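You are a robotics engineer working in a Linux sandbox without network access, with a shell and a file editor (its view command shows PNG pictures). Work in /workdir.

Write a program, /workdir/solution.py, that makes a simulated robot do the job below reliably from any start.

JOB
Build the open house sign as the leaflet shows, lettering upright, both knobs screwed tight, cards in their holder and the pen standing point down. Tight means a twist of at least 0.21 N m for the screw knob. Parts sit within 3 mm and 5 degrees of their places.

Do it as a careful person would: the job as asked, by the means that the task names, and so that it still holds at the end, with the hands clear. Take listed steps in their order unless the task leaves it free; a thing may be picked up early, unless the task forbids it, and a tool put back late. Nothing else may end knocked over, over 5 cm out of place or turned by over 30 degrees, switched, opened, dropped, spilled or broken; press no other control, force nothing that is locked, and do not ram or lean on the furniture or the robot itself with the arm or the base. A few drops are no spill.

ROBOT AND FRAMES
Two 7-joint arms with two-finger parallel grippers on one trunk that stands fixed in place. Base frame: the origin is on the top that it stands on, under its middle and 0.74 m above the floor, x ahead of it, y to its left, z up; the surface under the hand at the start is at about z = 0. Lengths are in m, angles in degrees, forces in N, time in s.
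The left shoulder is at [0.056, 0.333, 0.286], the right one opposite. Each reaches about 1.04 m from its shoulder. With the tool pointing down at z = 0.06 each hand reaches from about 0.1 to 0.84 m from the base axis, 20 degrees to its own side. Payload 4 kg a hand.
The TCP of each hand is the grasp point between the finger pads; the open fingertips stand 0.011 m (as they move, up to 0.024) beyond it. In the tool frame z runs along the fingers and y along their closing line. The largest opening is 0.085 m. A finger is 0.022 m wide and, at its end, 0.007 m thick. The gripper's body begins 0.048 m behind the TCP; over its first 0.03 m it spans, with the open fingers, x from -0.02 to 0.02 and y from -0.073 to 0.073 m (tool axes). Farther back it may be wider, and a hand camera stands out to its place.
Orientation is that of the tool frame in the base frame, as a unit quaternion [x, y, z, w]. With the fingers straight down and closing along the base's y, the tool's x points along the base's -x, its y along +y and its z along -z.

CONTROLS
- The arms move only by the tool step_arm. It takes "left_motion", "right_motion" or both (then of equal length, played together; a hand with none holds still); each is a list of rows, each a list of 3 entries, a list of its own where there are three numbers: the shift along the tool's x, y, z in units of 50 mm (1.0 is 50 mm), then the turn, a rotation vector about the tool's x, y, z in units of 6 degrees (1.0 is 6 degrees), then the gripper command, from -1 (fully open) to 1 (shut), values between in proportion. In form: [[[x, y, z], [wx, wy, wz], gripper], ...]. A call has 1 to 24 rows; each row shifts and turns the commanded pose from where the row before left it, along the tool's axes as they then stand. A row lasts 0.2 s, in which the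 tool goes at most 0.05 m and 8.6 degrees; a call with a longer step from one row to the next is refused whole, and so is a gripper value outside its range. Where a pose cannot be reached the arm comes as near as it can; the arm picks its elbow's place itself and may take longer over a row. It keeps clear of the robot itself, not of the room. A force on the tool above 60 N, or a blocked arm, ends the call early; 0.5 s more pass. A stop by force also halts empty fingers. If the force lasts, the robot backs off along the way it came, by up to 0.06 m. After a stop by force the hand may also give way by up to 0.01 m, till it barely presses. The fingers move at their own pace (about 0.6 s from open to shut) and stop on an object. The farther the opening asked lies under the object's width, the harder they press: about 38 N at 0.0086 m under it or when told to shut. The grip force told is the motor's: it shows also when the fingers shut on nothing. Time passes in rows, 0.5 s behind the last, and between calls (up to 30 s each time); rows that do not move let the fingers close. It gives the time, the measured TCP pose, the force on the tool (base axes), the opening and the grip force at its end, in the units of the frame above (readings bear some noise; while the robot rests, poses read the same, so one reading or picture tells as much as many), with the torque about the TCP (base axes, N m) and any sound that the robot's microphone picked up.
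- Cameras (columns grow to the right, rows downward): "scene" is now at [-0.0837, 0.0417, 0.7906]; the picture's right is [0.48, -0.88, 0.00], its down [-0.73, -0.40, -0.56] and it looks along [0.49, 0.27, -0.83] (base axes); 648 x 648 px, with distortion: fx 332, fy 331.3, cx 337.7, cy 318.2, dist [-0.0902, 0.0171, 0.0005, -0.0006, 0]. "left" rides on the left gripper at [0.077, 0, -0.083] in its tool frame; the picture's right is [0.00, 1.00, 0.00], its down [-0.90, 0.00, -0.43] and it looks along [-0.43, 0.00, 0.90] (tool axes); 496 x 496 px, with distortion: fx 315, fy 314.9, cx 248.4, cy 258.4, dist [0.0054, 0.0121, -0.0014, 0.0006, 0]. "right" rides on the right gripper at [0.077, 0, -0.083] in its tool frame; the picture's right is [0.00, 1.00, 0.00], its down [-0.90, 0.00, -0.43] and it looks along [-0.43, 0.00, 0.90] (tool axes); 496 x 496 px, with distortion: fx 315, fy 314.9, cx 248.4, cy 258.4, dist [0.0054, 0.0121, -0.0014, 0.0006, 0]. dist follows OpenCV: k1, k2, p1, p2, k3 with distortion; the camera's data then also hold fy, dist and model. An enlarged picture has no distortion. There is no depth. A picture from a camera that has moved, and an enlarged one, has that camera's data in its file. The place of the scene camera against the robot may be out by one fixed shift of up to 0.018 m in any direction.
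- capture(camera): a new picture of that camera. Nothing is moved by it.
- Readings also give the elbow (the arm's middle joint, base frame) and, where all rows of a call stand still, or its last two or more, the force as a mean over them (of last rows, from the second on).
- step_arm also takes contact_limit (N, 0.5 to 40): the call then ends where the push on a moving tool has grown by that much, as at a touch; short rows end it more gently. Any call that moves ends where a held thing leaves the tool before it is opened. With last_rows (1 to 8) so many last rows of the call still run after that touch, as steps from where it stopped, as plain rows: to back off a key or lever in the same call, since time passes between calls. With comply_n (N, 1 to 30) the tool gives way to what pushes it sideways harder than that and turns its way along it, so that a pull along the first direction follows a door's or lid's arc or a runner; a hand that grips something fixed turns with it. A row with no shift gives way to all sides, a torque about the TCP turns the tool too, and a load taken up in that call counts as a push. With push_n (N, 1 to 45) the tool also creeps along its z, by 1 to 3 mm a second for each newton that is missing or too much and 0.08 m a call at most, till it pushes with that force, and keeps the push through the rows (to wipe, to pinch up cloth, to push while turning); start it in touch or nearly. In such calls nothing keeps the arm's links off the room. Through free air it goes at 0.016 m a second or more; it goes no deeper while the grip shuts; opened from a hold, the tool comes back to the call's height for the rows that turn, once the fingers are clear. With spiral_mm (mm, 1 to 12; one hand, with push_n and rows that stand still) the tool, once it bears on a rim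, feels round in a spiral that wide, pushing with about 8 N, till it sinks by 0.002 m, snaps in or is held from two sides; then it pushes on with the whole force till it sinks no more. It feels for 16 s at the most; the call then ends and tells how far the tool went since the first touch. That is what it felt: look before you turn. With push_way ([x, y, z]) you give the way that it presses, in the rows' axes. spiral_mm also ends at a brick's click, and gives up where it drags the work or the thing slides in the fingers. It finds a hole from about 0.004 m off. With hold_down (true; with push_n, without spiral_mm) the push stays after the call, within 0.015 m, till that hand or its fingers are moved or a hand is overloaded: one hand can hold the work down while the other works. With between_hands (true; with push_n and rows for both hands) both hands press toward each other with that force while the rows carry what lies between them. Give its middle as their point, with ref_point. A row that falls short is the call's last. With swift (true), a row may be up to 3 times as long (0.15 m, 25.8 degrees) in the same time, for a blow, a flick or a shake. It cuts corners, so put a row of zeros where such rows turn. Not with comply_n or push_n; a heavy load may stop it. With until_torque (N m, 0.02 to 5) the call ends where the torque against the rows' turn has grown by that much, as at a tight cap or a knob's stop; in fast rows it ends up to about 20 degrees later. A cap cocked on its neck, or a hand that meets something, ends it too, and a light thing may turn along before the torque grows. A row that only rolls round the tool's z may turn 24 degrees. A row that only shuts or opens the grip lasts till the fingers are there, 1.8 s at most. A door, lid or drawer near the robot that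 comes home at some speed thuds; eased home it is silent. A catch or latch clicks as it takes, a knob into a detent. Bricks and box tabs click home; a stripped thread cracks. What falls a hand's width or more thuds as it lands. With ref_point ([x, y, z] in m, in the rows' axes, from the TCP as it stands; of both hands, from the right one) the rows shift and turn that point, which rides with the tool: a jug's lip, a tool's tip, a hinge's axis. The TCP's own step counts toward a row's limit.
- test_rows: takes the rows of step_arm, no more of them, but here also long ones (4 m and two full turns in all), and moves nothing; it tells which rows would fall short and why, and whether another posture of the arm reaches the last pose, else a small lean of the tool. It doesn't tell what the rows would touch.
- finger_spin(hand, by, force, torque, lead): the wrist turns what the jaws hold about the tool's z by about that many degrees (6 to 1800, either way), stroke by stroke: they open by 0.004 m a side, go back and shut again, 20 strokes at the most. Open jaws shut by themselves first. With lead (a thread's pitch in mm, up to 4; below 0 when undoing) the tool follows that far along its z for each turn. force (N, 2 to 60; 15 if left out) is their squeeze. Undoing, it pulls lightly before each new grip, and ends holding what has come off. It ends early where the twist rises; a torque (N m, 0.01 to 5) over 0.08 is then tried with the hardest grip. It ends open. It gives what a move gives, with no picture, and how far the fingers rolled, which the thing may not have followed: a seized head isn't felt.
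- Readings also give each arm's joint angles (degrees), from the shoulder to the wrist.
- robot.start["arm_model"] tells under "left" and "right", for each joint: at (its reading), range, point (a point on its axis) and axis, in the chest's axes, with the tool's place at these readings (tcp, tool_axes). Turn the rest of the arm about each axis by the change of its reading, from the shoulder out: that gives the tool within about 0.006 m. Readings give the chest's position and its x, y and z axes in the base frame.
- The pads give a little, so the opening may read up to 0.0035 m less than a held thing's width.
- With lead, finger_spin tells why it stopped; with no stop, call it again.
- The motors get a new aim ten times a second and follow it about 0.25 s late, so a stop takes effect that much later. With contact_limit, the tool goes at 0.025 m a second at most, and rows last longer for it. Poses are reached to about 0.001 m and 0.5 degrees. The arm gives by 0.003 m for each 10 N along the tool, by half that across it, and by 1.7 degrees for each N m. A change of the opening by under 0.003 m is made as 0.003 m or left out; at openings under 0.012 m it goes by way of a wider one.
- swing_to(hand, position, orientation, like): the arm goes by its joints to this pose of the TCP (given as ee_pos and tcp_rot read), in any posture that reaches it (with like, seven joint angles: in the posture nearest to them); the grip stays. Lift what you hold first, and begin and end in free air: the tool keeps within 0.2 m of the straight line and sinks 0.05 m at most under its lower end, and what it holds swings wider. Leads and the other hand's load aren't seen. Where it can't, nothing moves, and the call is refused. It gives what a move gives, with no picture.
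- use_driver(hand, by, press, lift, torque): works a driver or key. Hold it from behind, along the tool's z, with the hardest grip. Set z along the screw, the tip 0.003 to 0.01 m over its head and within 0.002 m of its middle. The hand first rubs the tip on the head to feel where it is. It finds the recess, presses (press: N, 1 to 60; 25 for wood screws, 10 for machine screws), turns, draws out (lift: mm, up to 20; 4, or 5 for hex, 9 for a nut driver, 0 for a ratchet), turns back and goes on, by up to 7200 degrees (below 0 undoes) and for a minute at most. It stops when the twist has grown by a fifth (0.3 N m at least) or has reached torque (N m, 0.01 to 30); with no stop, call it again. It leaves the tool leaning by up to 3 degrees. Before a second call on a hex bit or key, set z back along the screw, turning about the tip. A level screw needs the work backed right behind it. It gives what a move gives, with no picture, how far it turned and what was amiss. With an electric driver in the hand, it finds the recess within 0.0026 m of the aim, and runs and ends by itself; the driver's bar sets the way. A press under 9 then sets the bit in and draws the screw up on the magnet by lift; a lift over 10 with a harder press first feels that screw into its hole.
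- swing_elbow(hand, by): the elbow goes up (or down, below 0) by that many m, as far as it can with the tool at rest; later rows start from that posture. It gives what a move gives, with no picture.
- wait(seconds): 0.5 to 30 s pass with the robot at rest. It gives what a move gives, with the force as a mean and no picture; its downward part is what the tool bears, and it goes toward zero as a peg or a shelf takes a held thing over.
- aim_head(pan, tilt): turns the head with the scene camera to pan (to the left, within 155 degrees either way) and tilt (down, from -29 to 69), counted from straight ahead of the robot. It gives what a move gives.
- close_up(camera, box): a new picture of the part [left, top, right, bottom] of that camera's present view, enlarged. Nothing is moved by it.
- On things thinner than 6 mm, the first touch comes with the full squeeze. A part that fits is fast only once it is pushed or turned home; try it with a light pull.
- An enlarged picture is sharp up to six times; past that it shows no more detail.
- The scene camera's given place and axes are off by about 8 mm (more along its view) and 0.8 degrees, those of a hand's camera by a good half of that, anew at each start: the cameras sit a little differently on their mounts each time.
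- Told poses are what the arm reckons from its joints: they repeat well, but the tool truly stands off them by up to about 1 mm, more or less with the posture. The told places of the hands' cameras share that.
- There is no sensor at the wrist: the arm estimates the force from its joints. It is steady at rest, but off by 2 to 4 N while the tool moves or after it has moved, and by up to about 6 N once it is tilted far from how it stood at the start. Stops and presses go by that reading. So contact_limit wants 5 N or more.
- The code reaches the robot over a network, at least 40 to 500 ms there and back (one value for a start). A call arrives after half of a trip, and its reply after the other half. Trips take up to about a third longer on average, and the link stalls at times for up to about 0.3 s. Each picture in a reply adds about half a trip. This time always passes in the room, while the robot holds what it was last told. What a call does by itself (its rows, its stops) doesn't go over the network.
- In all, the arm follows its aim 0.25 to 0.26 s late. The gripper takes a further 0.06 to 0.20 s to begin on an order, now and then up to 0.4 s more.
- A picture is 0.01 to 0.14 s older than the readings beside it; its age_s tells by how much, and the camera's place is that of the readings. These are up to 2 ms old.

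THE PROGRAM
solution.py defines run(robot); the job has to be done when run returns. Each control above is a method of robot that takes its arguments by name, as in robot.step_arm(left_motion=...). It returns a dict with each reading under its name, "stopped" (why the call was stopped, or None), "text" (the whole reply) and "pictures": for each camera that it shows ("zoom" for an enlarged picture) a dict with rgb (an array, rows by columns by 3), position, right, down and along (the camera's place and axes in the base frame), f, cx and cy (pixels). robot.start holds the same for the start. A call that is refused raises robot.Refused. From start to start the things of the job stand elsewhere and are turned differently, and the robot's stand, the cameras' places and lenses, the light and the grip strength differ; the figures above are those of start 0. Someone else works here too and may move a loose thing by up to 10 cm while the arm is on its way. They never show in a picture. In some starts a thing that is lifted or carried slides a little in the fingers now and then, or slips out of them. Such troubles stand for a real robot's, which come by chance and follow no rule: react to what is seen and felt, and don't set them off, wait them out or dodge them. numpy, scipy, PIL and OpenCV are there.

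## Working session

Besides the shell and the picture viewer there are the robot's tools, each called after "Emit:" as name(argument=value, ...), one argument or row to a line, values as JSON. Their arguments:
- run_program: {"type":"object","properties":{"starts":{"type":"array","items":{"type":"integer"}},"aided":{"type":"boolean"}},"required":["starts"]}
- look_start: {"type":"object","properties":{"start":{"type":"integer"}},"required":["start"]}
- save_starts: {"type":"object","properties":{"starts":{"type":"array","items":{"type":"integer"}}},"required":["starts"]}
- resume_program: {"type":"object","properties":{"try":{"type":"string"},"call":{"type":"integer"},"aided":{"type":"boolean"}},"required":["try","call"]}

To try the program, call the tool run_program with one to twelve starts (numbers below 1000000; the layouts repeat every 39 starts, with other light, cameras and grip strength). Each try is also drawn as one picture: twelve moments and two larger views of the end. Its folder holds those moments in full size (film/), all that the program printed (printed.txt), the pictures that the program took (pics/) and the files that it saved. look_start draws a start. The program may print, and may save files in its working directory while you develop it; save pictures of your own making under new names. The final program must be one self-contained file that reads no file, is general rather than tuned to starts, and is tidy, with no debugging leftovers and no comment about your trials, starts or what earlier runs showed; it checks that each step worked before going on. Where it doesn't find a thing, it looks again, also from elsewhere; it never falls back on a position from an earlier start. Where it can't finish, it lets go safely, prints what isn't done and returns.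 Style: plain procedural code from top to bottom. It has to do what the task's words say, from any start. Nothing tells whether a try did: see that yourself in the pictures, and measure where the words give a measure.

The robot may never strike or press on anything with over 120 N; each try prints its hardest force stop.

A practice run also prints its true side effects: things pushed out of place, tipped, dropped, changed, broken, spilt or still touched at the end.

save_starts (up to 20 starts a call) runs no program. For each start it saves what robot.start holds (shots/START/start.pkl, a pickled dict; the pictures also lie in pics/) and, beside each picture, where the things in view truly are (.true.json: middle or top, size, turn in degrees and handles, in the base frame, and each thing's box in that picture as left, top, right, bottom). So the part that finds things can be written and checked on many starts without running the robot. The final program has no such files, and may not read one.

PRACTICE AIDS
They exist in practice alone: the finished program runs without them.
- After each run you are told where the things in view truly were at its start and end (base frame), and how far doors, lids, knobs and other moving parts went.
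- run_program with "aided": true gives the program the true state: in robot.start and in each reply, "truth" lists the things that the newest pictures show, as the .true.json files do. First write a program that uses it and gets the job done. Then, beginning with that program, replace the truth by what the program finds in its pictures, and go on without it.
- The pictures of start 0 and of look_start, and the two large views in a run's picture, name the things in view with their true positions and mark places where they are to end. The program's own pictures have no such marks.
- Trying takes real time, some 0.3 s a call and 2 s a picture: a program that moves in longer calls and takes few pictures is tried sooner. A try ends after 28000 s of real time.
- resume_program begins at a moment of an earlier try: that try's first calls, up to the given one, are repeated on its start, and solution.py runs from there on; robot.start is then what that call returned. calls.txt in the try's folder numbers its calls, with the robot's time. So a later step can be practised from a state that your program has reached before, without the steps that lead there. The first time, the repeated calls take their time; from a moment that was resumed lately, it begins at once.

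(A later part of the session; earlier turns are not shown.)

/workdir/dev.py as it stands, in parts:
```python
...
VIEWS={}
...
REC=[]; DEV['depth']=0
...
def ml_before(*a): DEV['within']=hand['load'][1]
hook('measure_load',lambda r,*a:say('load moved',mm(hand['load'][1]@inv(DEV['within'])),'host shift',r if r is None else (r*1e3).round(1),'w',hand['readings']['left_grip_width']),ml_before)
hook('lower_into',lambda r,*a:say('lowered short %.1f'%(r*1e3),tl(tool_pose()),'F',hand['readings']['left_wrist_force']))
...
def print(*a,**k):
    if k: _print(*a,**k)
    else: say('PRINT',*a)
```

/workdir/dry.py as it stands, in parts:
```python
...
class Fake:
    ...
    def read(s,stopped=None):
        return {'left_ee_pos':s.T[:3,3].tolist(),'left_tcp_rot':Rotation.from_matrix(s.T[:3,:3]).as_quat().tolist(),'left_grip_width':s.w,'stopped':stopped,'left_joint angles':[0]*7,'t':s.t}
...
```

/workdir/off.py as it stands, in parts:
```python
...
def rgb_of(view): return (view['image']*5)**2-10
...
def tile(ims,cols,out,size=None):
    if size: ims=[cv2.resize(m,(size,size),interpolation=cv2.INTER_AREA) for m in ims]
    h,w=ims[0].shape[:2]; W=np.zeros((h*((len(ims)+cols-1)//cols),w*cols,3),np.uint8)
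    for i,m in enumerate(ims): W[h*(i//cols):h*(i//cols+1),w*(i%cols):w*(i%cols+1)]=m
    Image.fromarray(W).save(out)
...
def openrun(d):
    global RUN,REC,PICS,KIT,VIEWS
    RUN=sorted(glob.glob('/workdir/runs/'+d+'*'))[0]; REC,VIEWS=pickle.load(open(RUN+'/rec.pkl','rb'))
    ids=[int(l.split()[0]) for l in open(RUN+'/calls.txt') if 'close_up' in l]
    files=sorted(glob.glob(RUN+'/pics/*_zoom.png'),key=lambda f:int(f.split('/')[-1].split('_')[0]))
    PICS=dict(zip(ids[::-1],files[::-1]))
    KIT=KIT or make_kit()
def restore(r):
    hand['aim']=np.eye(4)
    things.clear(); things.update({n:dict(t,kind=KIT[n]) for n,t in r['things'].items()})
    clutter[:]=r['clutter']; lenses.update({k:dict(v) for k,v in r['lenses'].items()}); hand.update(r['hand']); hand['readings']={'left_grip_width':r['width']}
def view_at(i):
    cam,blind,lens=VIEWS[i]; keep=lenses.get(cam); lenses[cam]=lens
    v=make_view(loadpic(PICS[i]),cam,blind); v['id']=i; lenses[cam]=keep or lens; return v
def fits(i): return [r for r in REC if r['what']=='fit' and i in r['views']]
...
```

```bash
cd /workdir && for s in 51 66 7 54 72 64; do echo == $s; grep -h "load moved" runs/023_start$s/log.txt | sed 's/host shift.*//; s/load moved//' | awk '{$2=""; print}' | tr '\n' ';' | sed 's/  */ /g'; echo; done; ./lg 023_start72 340 385 | cut -c1-180
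```

```text
== 51
63 [ 0.2 0.1 -0.3 0. 0.6 0. ];116 [-0.2 0. 1.4 -0. -1. 0. ];142 [ 0.1 0.1 -1. 0. -1.1 0. ];173 [ 1. -0. 3.2 -0. 0.2 -0.2];201 [ 1.8 -0.1 -1.1 -0.2 0.8 0. ];232 [ 0.3 -0.2 0.2 -0.5 -0.2 0. ];238 [-0.2 0. -0.5 0.1 0. -0. ];265 [ 0.1 0. 0. -0. -0. -0. ];271 [ 0. 0. 0.1 -0.1 -0.2 -0. ];301 [-6.3 -0. -0.5 -0.5 0.1 -0.2];307 [ 6.8 -0.1 -0.5 0.4 -0.1 0.2];334 [ 0. 0. -0.4 -0.4 0.1 0.1];358 [-0.6 0.1 0.1 -0.1 0.2 0. ];408 [ 0.1 -0.1 -1. -0. -0.5 0. ];
== 66
95 [-0.8 0.3 1.2 -0. -0.1 0. ];116 [ 1.2 -0.3 -0.5 0.1 -0.1 0.3];140 [-0.2 -0.3 -0.6 -0. -0.6 -0. ];169 [-2.1 -0.3 -0.7 -0. 0.1 -0.1];195 [-0.2 -0.2 0.1 -0.1 1.1 0.1];227 [ 0.2 -0.4 -2.1 -0.2 0.5 -0.1];256 [-0.1 -0.5 -1.2 -0.2 0.7 -0. ];286 [-0.6 -0.4 0.1 0.2 -0.3 0. ];292 [ 0.5 0.1 1.4 0. -0.2 -0.1];318 [ 4.2 0.4 12. 0.2 -0.6 0.2];324 [-2.9 -0.3 -3.4 -0.7 0.9 -0.1];369 [-0.2 -0.1 -0.3 1.2 0.1 -0. ];375 [-0.2 -0.1 1.1 -0.9 -0.5 0. ];401 [ 0.3 -0.3 0.7 0.1 -0.1 -0. ];425 [ 0.3 -0.2 -0. 0. 0.9 -0. ];465 [-0.2 -0.3 -0.9 0. 0.3 0. ];474 [ 0.1 -0. -0.1 -0. 0. -0. ];
== 7
69 [-1.2 0.2 -0.5 -0. -0. -0. ];94 [ 0.8 0.1 2.1 -0.1 0.1 -0.1];120 [-1. 0.2 1.5 -0.1 0.7 0.1];149 [ 1.9 0.1 -1.2 -0.1 -0.2 0.1];177 [ 1.8 0.1 -0.8 0.2 -0.3 -0. ];
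== 54
98 [-1. -0.4 1.3 0. 0. 0.1];140 [ 0.2 -0.2 0.3 0. 0. 0. ];
== 72
63 [-0.1 -0.1 -0.3 -0. -0.8 -0. ];92 [ 0.2 -0.5 -0.5 -0. -0.5 0.2];119 [-0.5 -0.3 -1. -0. 0.6 -0. ];149 [ 0.6 -0.4 -2. -0. 0.4 -0.2];177 [-0.2 -0.6 -1.2 -0.3 0.5 0.1];206 [ 0.4 -0.8 -1.3 -0.2 0.1 -0.1];212 [ 0. -0. -0.1 0.2 -0.2 0.1];238 [ 5.8 -1.1 -0.2 -0.1 -0.4 0.2];244 [-1.4 0.5 1.9 -0.7 0.7 -0.4];274 [ 0.3 -0.8 -0.5 -0.5 1.1 -0.2];280 [-0.5 0.1 -1.2 0.5 -0.8 -0. ];308 [ 0.1 -0.5 -1.4 -0.1 0.2 -0.3];332 [ 2.3 -0.5 1.1 -0.2 1.1 0. ];362 [ 0.1 -0.3 -1.2 0.1 -0.1 -0. ];379 [-0.1 -0.1 0.1 -0.1 0. 0. ];407 [ 0.7 -0.4 -0.8 0.1 0.7 0. ];442 [-1.6 -0.6 -0. -0.5 0.4 -0.1];495 [-0.1 0.6 0.1 0.5 0.3 0.2];525 [-0. -0.7 -0.9 -0.3 0.5 -0. ];557 [ 0.9 -0.2 -0.9 0. -0.1 0. ];
== 64
61 [-0.9 0.1 -0.4 -0. -0.1 0.1];87 [-0.3 0. 0. 0. 0.2 0. ];113 [-0.4 0.3 1.2 -0. -0.2 0.1];142 [-0.4 0.1 0.1 -0. -1.5 -0. ];171 [ 0.6 0.2 -2.4 0. 0.7 -0.1];200 [ 0.9 0.2 -2.1 0.3 0.6 -0. ];232 [-1.9 0.1 -2.5 0.7 -1.4 0. ];238 [ 0.8 0.3 -0.2 0.4 -0.2 -0.1];266 [ 0.5 0.2 0.9 0.4 -0.1 0.1];272 [-1.1 -0.2 -1.9 -0.4 3.2 -0.1];276 [ 1.6 -0. 0.2 -0.9 0. -0. ];282 [-1. -0. -0.3 -0.1 0.1 -0. ];309 [ 3.2 -0.1 3.5 -0.7 -0.3 -0. ];315 [-2.7 0.1 -3.5 0.7 -0.1 0. ];342 [ 0.5 0.1 0.4 0.3 0.2 -0.1];366 [ 1.5 0.1 -1. 0. 0.7 0. ];395 [ 0.1 0.1 -0.9 0.1 0.6 -0. ];404 [-0.2 -0.1 0.3 -0.1 0. 0. ];413 [-0. 0.1 0.2 0.1 -0. 0. ];422 [ 0.2 -0. -0.2 -0. -0. -0. ];431 [-0.1 0. 0.2 0. 0.1 0. ];463 [-0.1 0.1 0.1 0.2 0.1 -0. ];506 [-0.5 0.1 -0.7 0.3 0.3 0.1];539 [-0.8 0.2 -0.3 -0. 0.2 0. ];
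340 513.7    spin: 920.0 [0.3297, 0.3417, 0.2271] [0.32, 0.3, 0.0]
341 576.9    spin: 900.0 [0.3282, 0.3416, 0.2235] [0.36, 0.23, 0.03]
342 648.5    stop: finger_spin the twist at the wrist rose to the torque asked for F [-0.4, 1.3, -1.1] w 0.0445
342 648.5    spin: 322.0 [0.329, 0.3425, 0.2217] [-0.03, 0.14, -0.04]
343 687.8    stop: finger_spin the twist at the wrist rose to the torque asked for F [-2.6, 0.1, 0.0] w 0.0445
343 687.8    spin: 2.0 [0.329, 0.3425, 0.2218] [0.06, -0.19, 0.11]
347 702.0    fit first knob pic 346 n 1 sh 0.70 p 0.96 (0.3307 0.3425 0.2095 y-155.3 t0.8) err[-0.3  0.5 -0.5] T[y-159 t0] 
347 702.0 in place first knob [  0.4   0.6  -0.2   0.6   0.8 114.7]
347 702.0 === bring second knob
347 702.0 NOT IN PLACE second knob [ 126.2 -258.2 -183.    -0.    -0.   -13. ]
347 702.0 plan second knob cost 0.1 tool (0.456 0.280 0.047 lean 0 cam -88) grasp [ 0.  0. 39.] to [0.329, 0.538, 0.191] t0 0.7s
351 709.2    fit second knob pic 351 n 1 sh 0.67 p 0.94 (0.4556 0.2793 0.0267 y77.0 t0.0) err[ 0.6  0.3 -0.3] T[y84 t0] 
351 709.2 plan second knob cost -4.0 tool (0.456 0.279 0.047 lean 0 cam -88) grasp [ 0.  0. 39.] to [0.329, 0.538, 0.191] t0 0.6s
355 716.3 grip 0.000 -> 0.0297 23.2
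362 723.8    fit second knob pic 361 n 1 sh 0.65 p 0.88 (0.3292 0.5368 0.2353 y75.0 t0.1) err[ 0.2 -0.2  1.3] T[y82 t0] host 0.70
362 723.8    fit second knob pic 361 n 46 sh 0.65 p 0.88 (0.3292 0.5368 0.2353 y75.0 t0.1) err[ 0.2 -0.2  1.3] T[y82 t0] 
362 723.8    fit second knob pic 361 n 1 sh 0.65 p 0.89 (0.3293 0.5367 0.2354 y75.0 t0.2) err[ 0.3 -0.3  1.4] T[y82 t0] host 0.70
362 723.8 load moved [ 0.1 -0.3 -1.2  0.1 -0.1 -0. ] host shift [-1.1  0.2  0. ] w 0.0297
365 728.8    stop: step_arm contact F [-1.4, -0.2, 0.2] w 0.0297
366 731.2 lowered short 10.1 (0.328 0.538 0.239 lean 0 cam -90) F [-1.4, -0.2, 0.0]
371 734.2    fit second knob pic 370 n 1 sh 0.57 p 0.90 (0.3277 0.5385 0.2328 y86.9 t0.8) err[-0.3 -0.5  1.8] T[y90 t1] host 0.27
371 734.2    fit second knob pic 370 n 46 sh 0.59 p 0.90 (0.3278 0.5384 0.2329 y86.9 t0.9) err[-0.2 -0.6  1.9] T[y90 t1] 
371 734.2    fit second knob pic 370 n 1 sh 0.59 p 0.90 (0.3278 0.5385 0.2328 y86.9 t0.8) err[-0.2 -0.5  1.8] T[y90 t1] host 0.25
371 734.2 TROUBLE in measure_load : the second post or the rail is not where it was
373 738.7 PRINT the second post or the rail is not where it was; trying again
379 744.3    fit second knob pic 378 n 1 sh 0.71 p 0.92 (0.4449 0.5586 0.0551 y89.9 t0.3) err[0.9 0.6 1.1] T[y93 t0] 
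379 744.3 load moved [-0.1 -0.1  0.1 -0.1  0.   0. ] host shift [0. 0. 0.] w 0.0297
382 747.6    stop: step_arm contact F [-2.0, 1.2, -1.6] w 0.0297
383 749.9 lowered short 1.5 (0.445 0.558 0.048 lean 1 cam -75) F [-1.9, 1.1, -1.8]
384 751.0 grip 0.039 -> 0.0389 0.0
```

```bash
cd /workdir && cat > tr.py <<'E'
# truth of named things over a run: python tr.py RUN from to name...
import sys,pickle,glob
d=glob.glob('/workdir/runs/'+sys.argv[1]+'*')[0]; R,V=pickle.load(open(d+'/rec.pkl','rb')); last=None
for r in R:
    if int(sys.argv[2])<=r['call']<=int(sys.argv[3]):
        s=' | '.join('%s %s y%g t%g'%(t['name'].split()[-1],' '.join('%.0f'%(c*1e3) for c in t['centre']),t['yaw'],t['tilt']) for t in r['truth'] if any(n in t['name'] for n in sys.argv[4:]))
        if s!=last: print(r['call'],s); last=s
E
python tr.py 023_start72 300 470 post base rail; ./lg 023_start66 308 365 | cut -c1-170; python - <<'E'
import pickle
R,V=pickle.load(open('/workdir/runs/023_start66/rec.pkl','rb'))
for t in R[20]['truth']: print(t)
E
```

```text
308 post 330 538 109 y-90 t0 | post 330 342 109 y90 t0 | rail 329 440 221 y-90 t0 | base 295 440 21 y-90 t0
317 post 330 538 109 y-90 t0 | post 330 342 109 y90 t0 | rail 331 440 187 y-90 t0 | base 295 440 21 y-90 t0
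321 post 330 538 109 y-90 t0 | post 330 342 109 y90 t0 | rail 331 440 187 y-90 t0
332 post 330 538 109 y-90 t0 | post 330 342 109 y90 t0 | rail 331 440 187 y-90 t0 | base 295 440 21 y-90 t0
347 post 330 538 109 y-90 t0 | post 330 342 109 y88 t0 | rail 330 440 187 y-89 t0 | base 295 440 21 y-90 t0
362 post 330 538 109 y-90 t0 | post 330 342 109 y88 t0 | rail 329 440 187 y-89 t0 | base 295 440 21 y-90 t0
371 post 324 540 109 y-88 t0 | post 330 344 109 y89 t0 | rail 327 442 187 y-88 t0 | base 292 441 21 y-88 t0
422 post 325 540 109 y-92 t0 | post 330 344 109 y89 t0 | rail 327 442 187 y-88 t0 | base 292 441 21 y-88 t0
428 post 325 540 109 y-92 t0 | post 330 344 109 y89 t0 | rail 327 442 187 y-88 t0
442 post 325 540 109 y-92 t0 | post 330 344 109 y89 t0 | rail 327 442 187 y-88 t0 | base 292 441 21 y-88 t0
457 post 325 540 109 y-92 t0 | post 330 344 109 y89 t0 | rail 327 442 187 y-88 t0
311 486.9 grip 0.000 -> 0.0064 24.3
318 494.2    fit red panel pic 317 n 1 sh 0.46 p 0.66 (0.2789 0.3912 0.2586 y89.9 t0.0) err[-0.1 -1.8 -3.4] T[y-90 t4] host 0.82
318 494.2    fit red panel pic 317 n 46 sh 0.51 p 0.80 (0.2792 0.3959 0.2454 y89.9 t1.0) err[  0.2   2.9 -16.6] T[y-90 t4] 
318 494.2    fit red panel pic 317 n 1 sh 0.53 p 0.81 (0.2792 0.3953 0.2463 y89.9 t1.0) err[  0.2   2.3 -15.7] T[y-90 t4] host 0.81
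318 494.2 load moved [ 4.2  0.4 12.   0.2 -0.6  0.2] host shift [-0.7 -0.   0. ] w 0.006
324 502.6    fit red panel pic 323 n 1 sh 0.58 p 0.73 (0.2779 0.3847 0.2204 y90.2 t1.5) err[-0.1 -1.3 -3.6] T[y-90 t4] 
324 502.6    fit red panel pic 323 n 46 sh 0.64 p 0.74 (0.2785 0.3862 0.2121 y89.9 t0.6) err[  0.5   0.2 -11.9] T[y-90 t4] 
324 502.6    fit red panel pic 323 n 1 sh 0.66 p 0.74 (0.2787 0.3863 0.2117 y89.9 t0.8) err[  0.7   0.3 -12.3] T[y-90 t4] 
324 502.6 load moved [-2.9 -0.3 -3.4 -0.7  0.9 -0.1] host shift [0. 0. 0.] w 0.006
325 510.6 lowered short -2.9 (0.279 0.387 0.159 lean 2 cam 90) F [0.7, 0.8, -1.3]
326 511.6 grip 0.015 -> 0.0148 0.1
330 515.3    fit red panel pic 329 n 1 sh 0.90 p 0.91 (0.2798 0.3883 0.1052 y90.2 t1.0) err[-0.2 -1.7 -1.8] T[y-90 t0] 
330 515.3 in place red panel [ 0.7 -1.5 -1.8  0.1 -1.   0.4]
330 515.3 === bring blue strip
336 523.4    fit blue strip pic 335 n 1 sh 0.51 p 0.62 (0.2074 0.6447 0.0233 y89.3 t0.1) err[-2.6 -0.3  0.3] T[y-90 t0] 
336 523.4    fit blue strip pic 335 n 3 sh 0.58 p 0.70 (0.2078 0.6446 0.0230 y88.5 t0.7) err[-2.2 -0.4  0. ] T[y-90 t0] 
336 523.4    fit blue strip pic 335 n 10 sh 0.57 p 0.68 (0.2079 0.6446 0.0230 y88.5 t0.9) err[-2.1 -0.4  0. ] T[y-90 t0] 
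336 523.4    fit blue strip pic 335 n 1 sh 0.56 p 0.70 (0.2078 0.6445 0.0232 y88.6 t1.6) err[-2.2 -0.5  0.2] T[y-90 t0] 
336 523.4    fit blue strip pic 335 n 1 sh 0.55 p 0.68 (0.2079 0.6447 0.0230 y88.3 t0.0) err[-2.1 -0.3  0. ] T[y-90 t0] 
336 523.4 plan blue strip cost 3.7 tool (0.208 0.645 0.050 lean 0 cam 88) grasp [ 0.  0. 42.] to [0.28, 0.39, 0.15] t0 0.1s
339 527.9    fit blue strip pic 339 n 1 sh 0.60 p 0.70 (0.2085 0.6444 0.0230 y88.8 t0.0) err[-1.5 -0.6  0. ] T[y-90 t0] 
339 527.9 plan blue strip cost -0.5 tool (0.208 0.644 0.050 lean 0 cam 89) grasp [ 0.  0. 42.] to [0.28, 0.39, 0.15] t0 0.1s
343 533.5 grip 0.000 -> 0.0064 24.9
345 534.7    stop: step_arm stopped in row 4 (left hand): the held thing left the tool; the commanded pose is now the measured one F [0.0, 0.0, -0.6] w 0.0
346 537.2 TROUBLE in move : the arm was stopped: stopped in row 4 (left hand): the held thing left the tool; the commanded pose is now the measured one
347 538.3 PRINT the arm was stopped: stopped in row 4 (left hand): the held thing left the tool; the commanded pose is now the measured one; trying again
353 543.0    fit blue strip pic 352 n 1 sh 0.43 p 0.02 (0.2086 0.6453 0.1918 y89.5 t0.1) err[ -1.4   0.3 168.8] T[y-90 t0] 
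353 543.0    fit blue strip pic 352 n 3 sh 0.92 p 0.62 (0.2099 0.6451 0.0227 y89.9 t1.2) err[-0.1  0.1 -0.3] T[y-90 t0] 
353 543.0    fit blue strip pic 352 n 10 sh 0.92 p 0.63 (0.2102 0.6452 0.0225 y89.9 t2.1) err[ 0.2  0.2 -0.5] T[y-90 t0] 
353 543.0    fit blue strip pic 352 n 1 sh 0.93 p 0.64 (0.2104 0.6451 0.0219 y89.9 t3.4) err[ 0.4  0.1 -1.1] T[y-90 t0] 
353 543.0    fit blue strip pic 352 n 1 sh 0.90 p 0.73 (0.2097 0.6451 0.0230 y90.0 t0.0) err[-0.3  0.1  0. ] T[y-90 t0] 
353 543.0 NOT IN PLACE blue strip [ -71.1  255.  -142.     0.    -0.     0.2]
353 543.0 plan blue strip cost 5.1 tool (0.210 0.645 0.050 lean 0 cam -90) grasp [ 0.  0. 42.] to [0.28, 0.39, 0.15] t0 0.2s
357 552.2    fit blue strip pic 357 n 1 sh 0.88 p 0.92 (0.2102 0.6446 0.0230 y89.9 t0.0) err[ 0.2 -0.4  0. ] T[y-90 t0] 
357 552.2 plan blue strip cost 0.3 tool (0.210 0.645 0.050 lean 0 cam -90) grasp [ 0.  0. 42.] to [0.28, 0.39, 0.15] t0 0.1s
361 557.8 grip 0.000 -> 0.0060 24.3
{'name': 'grooved post', 'centre': [0.405, 0.69, 0.101], 'size': [0.02, 0.02, 0.184], 'yaw': -90.0, 'tilt': 0, 'foot_top_z': [0.009, 0.193]}
{'name': 'grooved post', 'centre': [0.405, 0.6, 0.101], 'size': [0.02, 0.02, 0.184], 'yaw': 90.0, 'tilt': 0, 'foot_top_z': [0.009, 0.193]}
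{'name': 'green sign strip', 'centre': [0.275, 0.645, 0.023], 'size': [0.186, 0.006, 0.03], 'yaw': -90.0, 'tilt': 0, 'foot_top_z': [0.008, 0.038]}
{'name': 'red sign panel', 'centre': [0.34, 0.645, 0.051], 'size': [0.186, 0.006, 0.086], 'yaw': -90.0, 'tilt': 0, 'foot_top_z': [0.008, 0.094]}
{'name': 'blue sign strip', 'centre': [0.21, 0.645, 0.023], 'size': [0.186, 0.006, 0.03], 'yaw': -90.0, 'tilt': 0, 'foot_top_z': [0.008, 0.038]}
{'name': 'cap rail', 'centre': [0.38, 0.39, 0.025], 'size': [0.236, 0.022, 0.01], 'yaw': -90.0, 'tilt': 0, 'foot_top_z': [0.02, 0.03]}
{'name': 'card holder', 'centre': [0.042, 0.144, 0.014], 'size': [0.1, 0.026, 0.028], 'yaw': 54.0, 'tilt': 0, 'foot_top_z': [0.0, 0.028]}
{'name': 'business card pack', 'centre': [0.323, 0.046, 0.034], 'size': [0.089, 0.014, 0.051], 'yaw': 68.0, 'tilt': 0, 'foot_top_z': [0.008, 0.059]}
{'name': 'guest pen', 'centre': [0.375, 0.155, 0.072], 'size': [0.011, 0.011, 0.128], 'yaw': -90.0, 'tilt': 0, 'foot_top_z': [0.008, 0.136]}
{'name': 'screw knob', 'centre': [0.128, 0.224, 0.015], 'size': [0.03, 0.03, 0.037], 'yaw': -158.0, 'tilt': 90, 'foot_top_z': [-0.002, 0.032]}
{'name': 'screw knob', 'centre': [0.459, 0.373, 0.016], 'size': [0.03, 0.03, 0.037], 'yaw': -48.0, 'tilt': 99, 'foot_top_z': [-0.007, 0.04]}
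{'name': 'sign base', 'centre': [0.245, 0.39, 0.021], 'size': [0.25, 0.13, 0.026], 'yaw': -90.0, 'tilt': 0, 'foot_top_z': [0.008, 0.034]}
{'name': 'sign parts board', 'centre': [0.305, 0.39, 0.017], 'size': [0.72, 0.28, 0.034], 'yaw': -90.0, 'tilt': 0, 'foot_top_z': [0.0, 0.034]}
{'name': 'desk camera', 'centre': [0.4, -0.313, 0.051], 'size': [0.084, 0.11, 0.102], 'yaw': -90.0, 'tilt': 0, 'foot_top_z': [0.0, 0.102]}
{'name': 'sign leaflet', 'centre': [0.589, 0.447, 0.133], 'size': [0.42, 0.193, 0.265], 'yaw': -92.0, 'tilt': 0, 'foot_top_z': [0.0, 0.265]}
{'name': 'studio microphone', 'centre': [0.4, -0.188, 0.069], 'size': [0.084, 0.11, 0.137], 'yaw': -90.0, 'tilt': 0, 'foot_top_z': [0.0, 0.137]}
```

```bash
cd /workdir && for d in runs/021_start4 runs/021_start6 runs/023_start64 runs/023_start66 runs/023_start72 runs/023_start51; do echo == $d; awk '/=== bring rail/{on=1} /=== bring holder/{on=0} on' $d/log.txt | awk '/knob/&&/fit/{last=$0} /load moved/{l=last; h=$0} /lowered/{ if (l~/knob/) {sub(/.*\(/,"(",l); sub(/.*host shift/,"hs",h); print $1,$5,l,h,$6,$7,$8}} /spin:/{printf "      spin %s %s z %s\n",$1,$4,$7}' | cut -c1-190; done
```

```text
== runs/021_start4
308 8.7 (0.3280 0.4374 0.2349 y60.4 t0.6) err[-1.   0.4  0.9] T[y50 t0] host 0.79 hs [0.  0.2 0. ] w 0.03 (0.329 0.440 0.234
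      spin 309 780.0 z 0.2306]
      spin 310 720.0 z 0.2283]
      spin 311 688.0 z 0.2262]
      spin 312 2.0 z 0.2262]
335 8.2 (0.3296 0.2417 0.2344 y-119.7 t0.5) err[-0.4  0.7  0.4] T[y-103 t0] host 0.57 hs [-0.3  0.9  0. ] w 0.0295 (0.330 0.243 0.234
      spin 336 800.0 z 0.2316]
      spin 337 720.0 z 0.2292]
      spin 338 662.0 z 0.227]
      spin 339 0.0 z 0.2269]
== runs/021_start6
353 9.4 (0.3305 0.3425 0.2329 y45.1 t0.5) err[ 0.5 -0.5  0.9] T[y48 t0] host 0.67 hs [0.1 0.4 0. ] w 0.0297 (0.330 0.342 0.241
361 9.0 (0.3297 0.3425 0.2301 y45.1 t0.1) err[-0.3  0.5  1.1] T[y48 t0] host 0.34 hs [-0.  0.  0.] w 0.0297 (0.330 0.340 0.241
      spin 362 940.0 z 0.2374]
      spin 363 720.0 z 0.2346]
      spin 364 503.0 z 0.232]
      spin 365 29.0 z 0.2318]
388 8.6 (0.3303 0.5380 0.2348 y15.0 t0.3) err[ 0.3 -0.   0.8] T[y25 t0] host 0.52 hs [-1.5 -0.3  0. ] w 0.0297 (0.330 0.537 0.234
      spin 389 910.0 z 0.2311]
      spin 390 900.0 z 0.2287]
      spin 391 384.0 z 0.2272]
      spin 392 90.0 z 0.2268]
      spin 393 71.0 z 0.2269]
      spin 394 90.0 z 0.2267]
      spin 395 31.0 z 0.2266]
      spin 396 55.0 z 0.2262]
== runs/023_start64
370 8.2 (0.2798 0.2914 0.2349 y74.8 t1.1) err[-0.2 -0.6 -0.1] T[y60 t1] host 0.71 hs [ 0.6 -0.1  0. ] w 0.03 (0.280 0.289 0.233
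      spin 374 940.0 z 0.2271]
      spin 375 900.0 z 0.2246]
      spin 376 322.0 z 0.2231]
      spin 377 3.0 z 0.2232]
399 11.0 (0.2805 0.4857 0.2349 y-134.9 t0.5) err[-0.5 -1.3  0.9] T[y-122 t0] host 0.21 hs [-0.  0.  0.] w 0.0296 (0.281 0.487 0.236
408 10.8 (0.2808 0.4870 0.2329 y-123.3 t0.1) err[-0.2 -1.   0.9] T[y-111 t1] host 0.24 hs [-0. -0.  0.] w 0.0296 (0.281 0.487 0.236
417 10.0 (0.2801 0.4859 0.2338 y-122.8 t0.3) err[ 0.1 -1.1  0.8] T[y-110 t1] host 0.41 hs [-0. -0.  0.] w 0.0296 (0.280 0.489 0.236
426 10.6 (0.2798 0.4884 0.2338 y-123.3 t0.1) err[-0.2 -0.6  0.8] T[y-111 t1] host 0.60 hs [-0.6  0.5  0. ] w 0.0296 (0.281 0.487 0.236
435 9.1 (0.2795 0.4863 0.2334 y-122.9 t0.1) err[-0.5 -0.7  0.4] T[y-110 t1] host 0.62 hs [-0.7  0.2  0. ] w 0.0296 (0.281 0.487 0.235
      spin 439 740.0 z 0.2291]
      spin 440 900.0 z 0.2261]
      spin 441 502.0 z 0.2242]
      spin 442 1.0 z 0.2242]
== runs/023_start66
429 8.5 (0.2786 0.2918 0.2330 y45.2 t1.0) err[-0.4 -0.2  0. ] T[y-129 t0] host 0.76 hs [ 0.1 -0.3  0. ] w 0.0296 (0.280 0.291 0.234
      spin 433 940.0 z 0.2264]
      spin 434 900.0 z 0.2235]
      spin 435 297.0 z 0.2221]
      spin 436 8.0 z 0.2222]
      spin 443 17.0 z 0.2221]
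      spin 444 11.0 z 0.2221]
469 10.4 (0.2800 0.4876 0.2348 y-60.0 t0.3) err[ 0.  -1.4  0.8] T[y2 t0] host 0.36 hs [-0. -0.  0.] w 0.03 (0.280 0.488 0.239
478 8.9 (0.2795 0.4882 0.2338 y-48.1 t0.1) err[ 0.5 -0.8  0.8] T[y14 t0] host 0.85 hs [ 0.4 -0.1  0. ] w 0.03 (0.281 0.487 0.238
      spin 482 910.0 z 0.2259]
      spin 483 900.0 z 0.224]
      spin 484 322.0 z 0.2231]
      spin 485 1.0 z 0.2231]
== runs/023_start72
336 9.0 (0.3296 0.3435 0.2334 y-135.3 t0.8) err[-0.4 -0.5  1.4] T[y-138 t0] host 0.69 hs [-0.   0.3  0. ] w 0.03 (0.330 0.340 0.236
      spin 340 920.0 z 0.2271]
      spin 341 900.0 z 0.2235]
      spin 342 322.0 z 0.2217]
      spin 343 2.0 z 0.2218]
366 10.1 (0.3293 0.5367 0.2354 y75.0 t0.2) err[ 0.3 -0.3  1.4] T[y82 t0] host 0.70 hs [-1.1  0.2  0. ] w 0.0297 (0.328 0.538 0.239
383 1.5 (0.4449 0.5586 0.0551 y89.9 t0.3) err[0.9 0.6 1.1] T[y93 t0]  hs [0. 0. 0.] w 0.0297 (0.445 0.558 0.048
411 8.9 (0.3243 0.5401 0.2349 y89.9 t0.6) err[-0.7  0.1  0.9] T[y93 t0] host 0.65 hs [0.1 0.2 0. ] w 0.0297 (0.324 0.539 0.234
      spin 415 870.0 z 0.2281]
      spin 416 720.0 z 0.2264]
      spin 417 568.0 z 0.2256]
      spin 418 2.0 z 0.2256]
== runs/023_start51
362 9.2 (0.3292 0.2421 0.2340 y60.3 t0.6) err[-0.8  0.1  1. ] T[y54 t0] host 0.84 hs [-0.1  0.5  0. ] w 0.0299 (0.330 0.241 0.239
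      spin 366 780.0 z 0.2276]
      spin 367 720.0 z 0.225]
      spin 368 656.0 z 0.2228]
      spin 369 2.0 z 0.223]
412 0.3 (0.3286 0.4383 0.2346 y90.3 t1.9) err[-4.4  0.3 -9.4] T[y151 t0] host 0.60 hs [-1.7  0.2  0. ] w 0.0296 (0.323 0.439 0.229
      spin 416 110.0 z 0.2217]
      spin 417 900.0 z 0.2208]
      spin 418 900.0 z 0.2199]
      spin 419 900.0 z 0.2197]
      spin 420 900.0 z 0.2194]
      spin 421 900.0 z 0.218]
      spin 422 900.0 z 0.2166]
      spin 423 900.0 z 0.2166]
```

```bash
cd /workdir
cat > v1.py <<'E'
exec(open('/workdir/off.py').read())
def raw(v):
    rgb=rgb_of(v); return np.clip(rgb*(220/np.percentile(rgb,99)),0,255).astype(np.uint8)
ims=[]
for run,ids in (('023_start64',[231,232,365,366]),('023_start66',[317,318,335,336])):
    openrun(run)
    for i in ids:
        r=fits(i)[-1]; restore(r); v=view_at(i)
        ims.append(raw(v))
tile(ims,4,'a.png',400)
E
python v1.py
```

```text
(no output)
```

View /workdir/a.png

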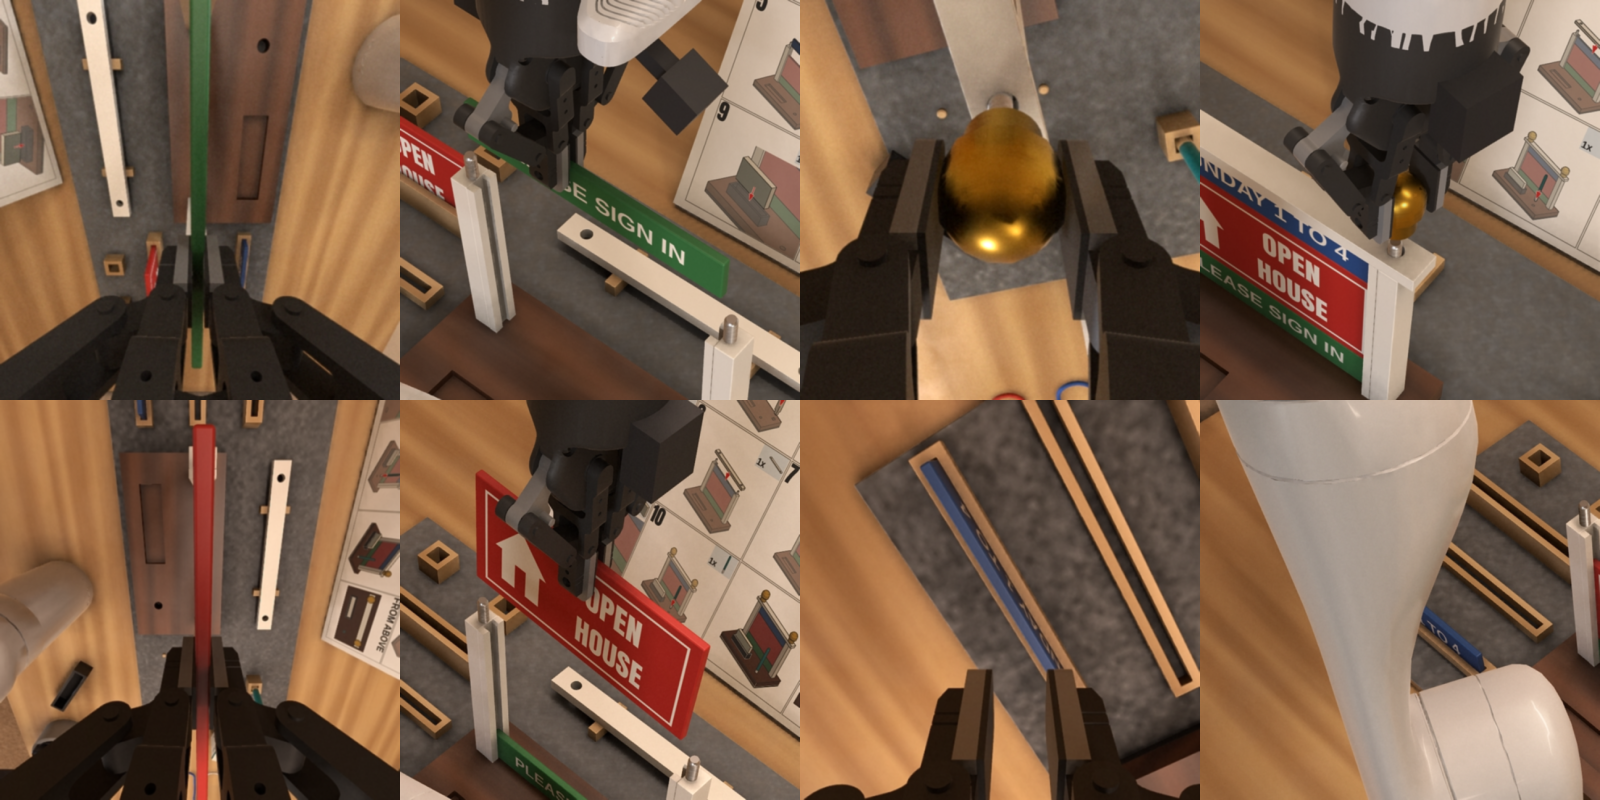

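```bash
cd /workdir && python tr.py 023_start66 20 600 holder; ./lg 023_start66 486 524 | grep -v " n [0-9][0-9] sh" | cut -c1-160 | awk '!/fit /||NR%2==0'; python tr.py 023_start72 440 500 pack;  ./lg 023_start72 448 463 | grep -v " n [0-9][0-9] sh" | cut -c1-160 | tail -8; python tr.py 023_start55 20 600 holder;  python tr.py 023_start54 20 600 knob rail
```

```text
31 holder 42 144 14 y54 t0
510 holder 24 115 14 y55 t0
531 holder 4 89 14 y50 t0
489 1131.6 in place second knob [  -0.4   -0.3    0.6    0.4   -0.9 -170. ]
489 1131.6 === bring holder
489 1131.6 plan holder cost 9.5 tool (0.089 0.152 0.037 lean 38 cam 9) grasp [ 0. 48. 37.] to [0.215, 0.43, 0.027] t2 7.8s
495 1151.9 plan holder cost 5.1 tool (0.087 0.152 0.037 lean 38 cam 9) grasp [ 0. 48. 37.] to [0.215, 0.43, 0.027] t2 0.4s
499 1158.2 grip 0.000 -> 0.0000 19.0
500 1159.7 grip 0.071 -> 0.0704 0.1
500 1159.7 TROUBLE in take : the holder is not rightly between the fingers
502 1163.2 PRINT the holder is not rightly between the fingers; trying again
510 1175.5    fit holder pic 509 n 1 sh 0.85 p 0.15 (0.0232 0.1151 0.0140 y-125.0 t0.5) err[-0.8  0.1  0. ] T[y55 t0] 
510 1175.5 NOT IN PLACE holder [-191.3 -314.9  -27.    -0.    -0.   145. ]
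510 1175.5 plan holder cost 11.7 tool (0.070 0.123 0.037 lean 37 cam 10) grasp [ 0. 48. 37.] to [0.215, 0.43, 0.027] t2 6.8s
516 1198.5    fit holder pic 516 n 1 sh 0.75 p 0.16 (0.0220 0.1151 0.0140 y-124.9 t0.0) err[-2.   0.1  0. ] T[y55 t0] 
516 1198.5 plan holder cost 7.0 tool (0.069 0.123 0.037 lean 37 cam 10) grasp [ 0. 48. 37.] to [0.215, 0.43, 0.027] t2 0.4s
520 1204.9 grip 0.000 -> 0.0000 20.2
521 1206.3 grip 0.071 -> 0.0704 0.0
521 1206.3 TROUBLE in take : the holder is not rightly between the fingers
523 1209.8 PRINT the holder is not rightly between the fingers; trying again
442 pack 354 45 7 y8 t90
470 pack 421 2 7 y8 t90
495 pack 435 299 80 y-48 t90
451 1043.1 in place holder [-0.7 -0.3 -0.1  0.2  0.   0.2]
451 1043.1 === bring cards
451 1043.1 plan cards cost 29.3 tool (0.315 0.039 0.027 lean 30 cam 8) grasp [20.  40.  25.5] to [0.413, 0.312, 0.052] t90 11.0s
457 1068.8    fit cards pic 457 n 1 sh 0.70 p 0.66 (0.3542 0.0448 0.0070 y-82.0 t90.0) err[ 0.2 -0.2  0. ] T[y8 t90] 
457 1068.8 plan cards cost 24.6 tool (0.315 0.039 0.027 lean 30 cam 8) grasp [20.  40.  25.5] to [0.413, 0.312, 0.052] t90 0.0s
461 1074.7 grip 0.000 -> 0.0000 15.0
462 1076.1 grip 0.064 -> 0.0641 0.1
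462 1076.1 TROUBLE in take : the cards is not rightly between the fingers
32 holder 209 109 21 y73 t16
137 holder 152 156 14 y17 t0
31 rail 430 440 25 y-90 t0 | knob 315 88 23 y-90 t90 | knob 532 375 15 y51 t90
98 rail 430 440 25 y-90 t0 | knob 415 131 54 y-113 t1 | knob 532 375 15 y51 t90
106 rail 430 440 25 y-90 t0 | knob 415 130 27 y-113 t0 | knob 532 375 15 y51 t90
126 rail 430 440 25 y-90 t0 | knob 415 130 27 y-113 t0 | knob 521 392 15 y78 t90
140 rail 430 440 25 y-90 t0 | knob 415 130 27 y-113 t0 | knob 445 559 51 y30 t90
149 rail 436 438 25 y-83 t0 | knob 415 130 27 y-113 t0 | knob 446 561 23 y30 t90
165 rail 436 438 25 y-82 t0 | knob 415 130 27 y-113 t0 | knob 446 561 23 y30 t90
181 rail 437 438 25 y-81 t0 | knob 415 130 27 y-113 t0 | knob 445 560 23 y30 t90
197 rail 437 439 25 y-81 t0 | knob 415 130 27 y-113 t0 | knob 445 560 23 y30 t90
225 rail 438 439 25 y-81 t0 | knob 415 130 27 y-113 t0 | knob 445 560 23 y30 t90
241 rail 438 438 25 y-81 t0 | knob 415 130 27 y-113 t0 | knob 445 560 23 y30 t90
271 rail 439 438 25 y-80 t0 | knob 415 130 27 y-113 t0 | knob 445 560 23 y30 t90
285 rail 440 438 25 y-79 t0 | knob 415 130 27 y-113 t0 | knob 445 560 23 y30 t90
```

```bash
cd /workdir && for d in runs/023_*; do echo == $d; awk '$1<=11 && /spot/' $d/log.txt | grep -v "spot mat\|spot base\|leaflet" | sed -E 's/.*spot ([a-z ]+) \(.*t([0-9.]+)\) err\[ *([^]]*)\] T\[y[-0-9]+ t([0-9]+)\].*/\1:\3 t\2\/\4/' | sed -E 's/ +/ /g; s/(first|second) //; s/ (strip|panel)//; s/ t0.0\/0//' | tr '\n' '|' | cut -c1-420; echo; done
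```

```text
== runs/023_start0
rail:-0.8 -0.5 0.|post:-0.3 -1.8 -2.5|post:-0. -0.5 -2.5|red:0.3 0.3 -0.|green:-1. -2.5 0.|blue:-4.1 -2.8 0.|pen:-1.6 -0.5 0.|knob:-0.4 -1.6 2.4 t125.0/90|knob:-2.2 -2.9 1.1 t100.0/90|holder:33.8 -13.1 38. t90.0/7|cards:-1.1 -1.3 -0.5|

== runs/023_start40
rail:0.6 -0.4 0.|post:0.2 -0.9 -2.5|post:2.1 0.6 -2.5|red:0.3 -0.8 0.|green:-0.5 -0.2 0.|blue:0.2 0.1 0.|pen:0.2 -0.2 0.|knob:3.1 -2.8 -4.3 t90.0/157|knob:0.5 -0.9 -0.3 t90.0/90|holder:75. 403.4 1. t0.0/8|cards:0.5 -0.7 -0.5|

== runs/023_start41
rail:1.1 0.3 0.|post:0.5 0.2 -2.5|post:0.4 0.6 -2.5|red:0.8 6.9 0.|green:-0.8 3.3 0.|blue:-0.2 2.4 0.|pen:0.7 -1.2 0.|knob:-0.5 -3. 2.4 t125.0/90|knob:-0.3 -2.5 -0.3 t90.0/90|holder:-2.8 4.1 0.|cards:0.7 0.2 0. t90.0/90|

== runs/023_start51
rail:-0.3 1.2 0.|post:-1.7 1.4 -2.5|post:-2.2 0.5 -2.5|red:-1.2 8.7 0.|green:-2.2 -0.5 0.|blue:-4.5 2.8 0.|pen:-0.1 0.1 0.|knob:-0.6 -0.3 1.1 t100.0/90|knob:-0.6 1. -1.9 t100.0/123|holder:1.3 -2.7 -5. t0.0/7|cards:0.9 -0. -0.5|

== runs/023_start54
rail:0.1 -60.3 0.|post:0.5 0.7 -2.5|post:1.2 2. -2.5|red:0. -0.1 0.|green:-1. 0.8 0.|blue:-0.2 0.8 0.|pen:0. 0.1 0.|knob:-0.6 -0.8 2.4 t125.0/90|knob:-1. 1.2 2.4 t125.0/90|holder:-8.1 6.6 -4. t0.0/25|cards:4.5 469.5 21.5 t0.0/95|

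== runs/023_start55
rail:0.1 0.3 0.|post:-0.4 0.1 -2.5|post:2.3 1.9 -2.5|red:0.4 0.3 0.|green:-0.8 1.5 0.|blue:-0.1 2. 0.|pen:-0.9 0.1 0.|knob:-0.8 0.2 1.4 t125.0/99|knob:-0.7 0.9 -0.3 t90.0/90|holder:-0.4 0.3 -7. t0.0/16|cards:-0.7 0.4 -0.5|

== runs/023_start59
rail:-0.6 -0.9 0.|post:-0.8 -0.9 -2.5|post:0.8 0.3 -2.5|red:-0.6 -2.7 0.|green:-1.8 -0.4 0.|blue:-1.1 -0.3 0.|pen:-0.7 -0.3 0.|knob:-1.9 3.1 1.1 t100.0/90|knob:-2.6 -1.9 2.4 t125.0/90|holder:45.8 375.2 0.|cards:-0.7 -0.6 -0.5|

== runs/023_start64
rail:-0.4 -0.4 0.|post:-0.4 -0.6 -2.5|post:0.5 -0.3 -2.5|red:-0.5 -1.3 0.|green:0.1 -1.3 0.|blue:-2.8 -2.1 0.|pen:-1. -0.6 0.|knob:-0.7 -1.9 1.1 t100.0/90|knob:-0.9 -2.4 1.1 t100.0/90|holder:5.1 -1.9 0.|cards:-0.5 -4.1 -6.5 t0.0/10|

== runs/023_start66
rail:-0.5 -0. 0.|post:-0.7 0.4 -2.5|post:-0.4 -1. -2.5|red:-0.3 -6.5 0.|green:0.2 -1.7 0.|blue:-2. -0.8 0.|pen:-1. -0.2 0.|knob:-0.6 -0.7 -0.3 t90.0/90|knob:-0.6 -0. -1.3 t90.0/99|holder:191.6 384.6 8.|cards:-1.1 -0.1 -0.5|

== runs/023_start67
rail:-0.6 0.1 0.|post:-0.3 0.6 -2.5|post:0.1 -0.5 -2.5|red:0.1 -0.2 0.|green:-0.3 2.1 0.|blue:-3.1 -0.9 0.|pen:-1.7 -0.5 0.|knob:-1.1 1.1 -0.3 t90.0/90|knob:-1.7 -0.9 1.1 t100.0/90|holder:225.8 372.5 8.|cards:-1. -0.6 -0.5|

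== runs/023_start7
rail:1.1 -0.9 0.|post:0.9 0.9 -2.5|post:0.8 1.2 -2.5|red:0.2 0.4 0.|green:-1.3 -2. 0.|blue:-0.1 -1.6 0.|pen:1. 0.1 0.|knob:-0.9 -0.8 1.1 t100.0/90|knob:1.1 -1.1 -0.3 t90.0/90|holder:6.9 -1.2 0.|cards:1.1 0.2 -0.5|

== runs/023_start72
rail:-0.4 -0.2 0.|post:-0.7 0.2 -2.5|post:-0.9 1.7 -2.5|red:-1.2 -5.1 0.|green:-3. 0.5 0.|blue:-1.8 0.9 0.|pen:0.2 0.2 0.|knob:-2.4 -1.3 -0.3 t90.0/90|knob:-1.2 -1.8 2.4 t125.0/90|holder:0. 6.5 0.|cards:-0.8 11.2 18.5 t0.0/90|
```

```bash
cd /workdir && cat > v1.py <<'E'
exec(open('/workdir/off.py').read())
def raw(v):
    rgb=rgb_of(v); return np.clip(rgb*(220/np.percentile(rgb,99)),0,255).astype(np.uint8)
ims=[]
for run in ('023_start40','023_start54'):
    openrun(run); ids=sorted(VIEWS)[:8]; print([(i,VIEWS[i][0]) for i in ids])
    restore(REC[0])
    for i in ids[:3]+ids[6:7]:
        v=view_at(i); ims.append(raw(v))
tile(ims,4,'a.png',496)
E
python v1.py
```

```text
[(5, 'left'), (8, 'left'), (11, 'left'), (15, 'left'), (18, 'left'), (22, 'left'), (26, 'scene'), (27, 'scene')]
[(5, 'left'), (8, 'left'), (11, 'left'), (15, 'left'), (18, 'left'), (22, 'left'), (25, 'scene'), (26, 'scene')]
```

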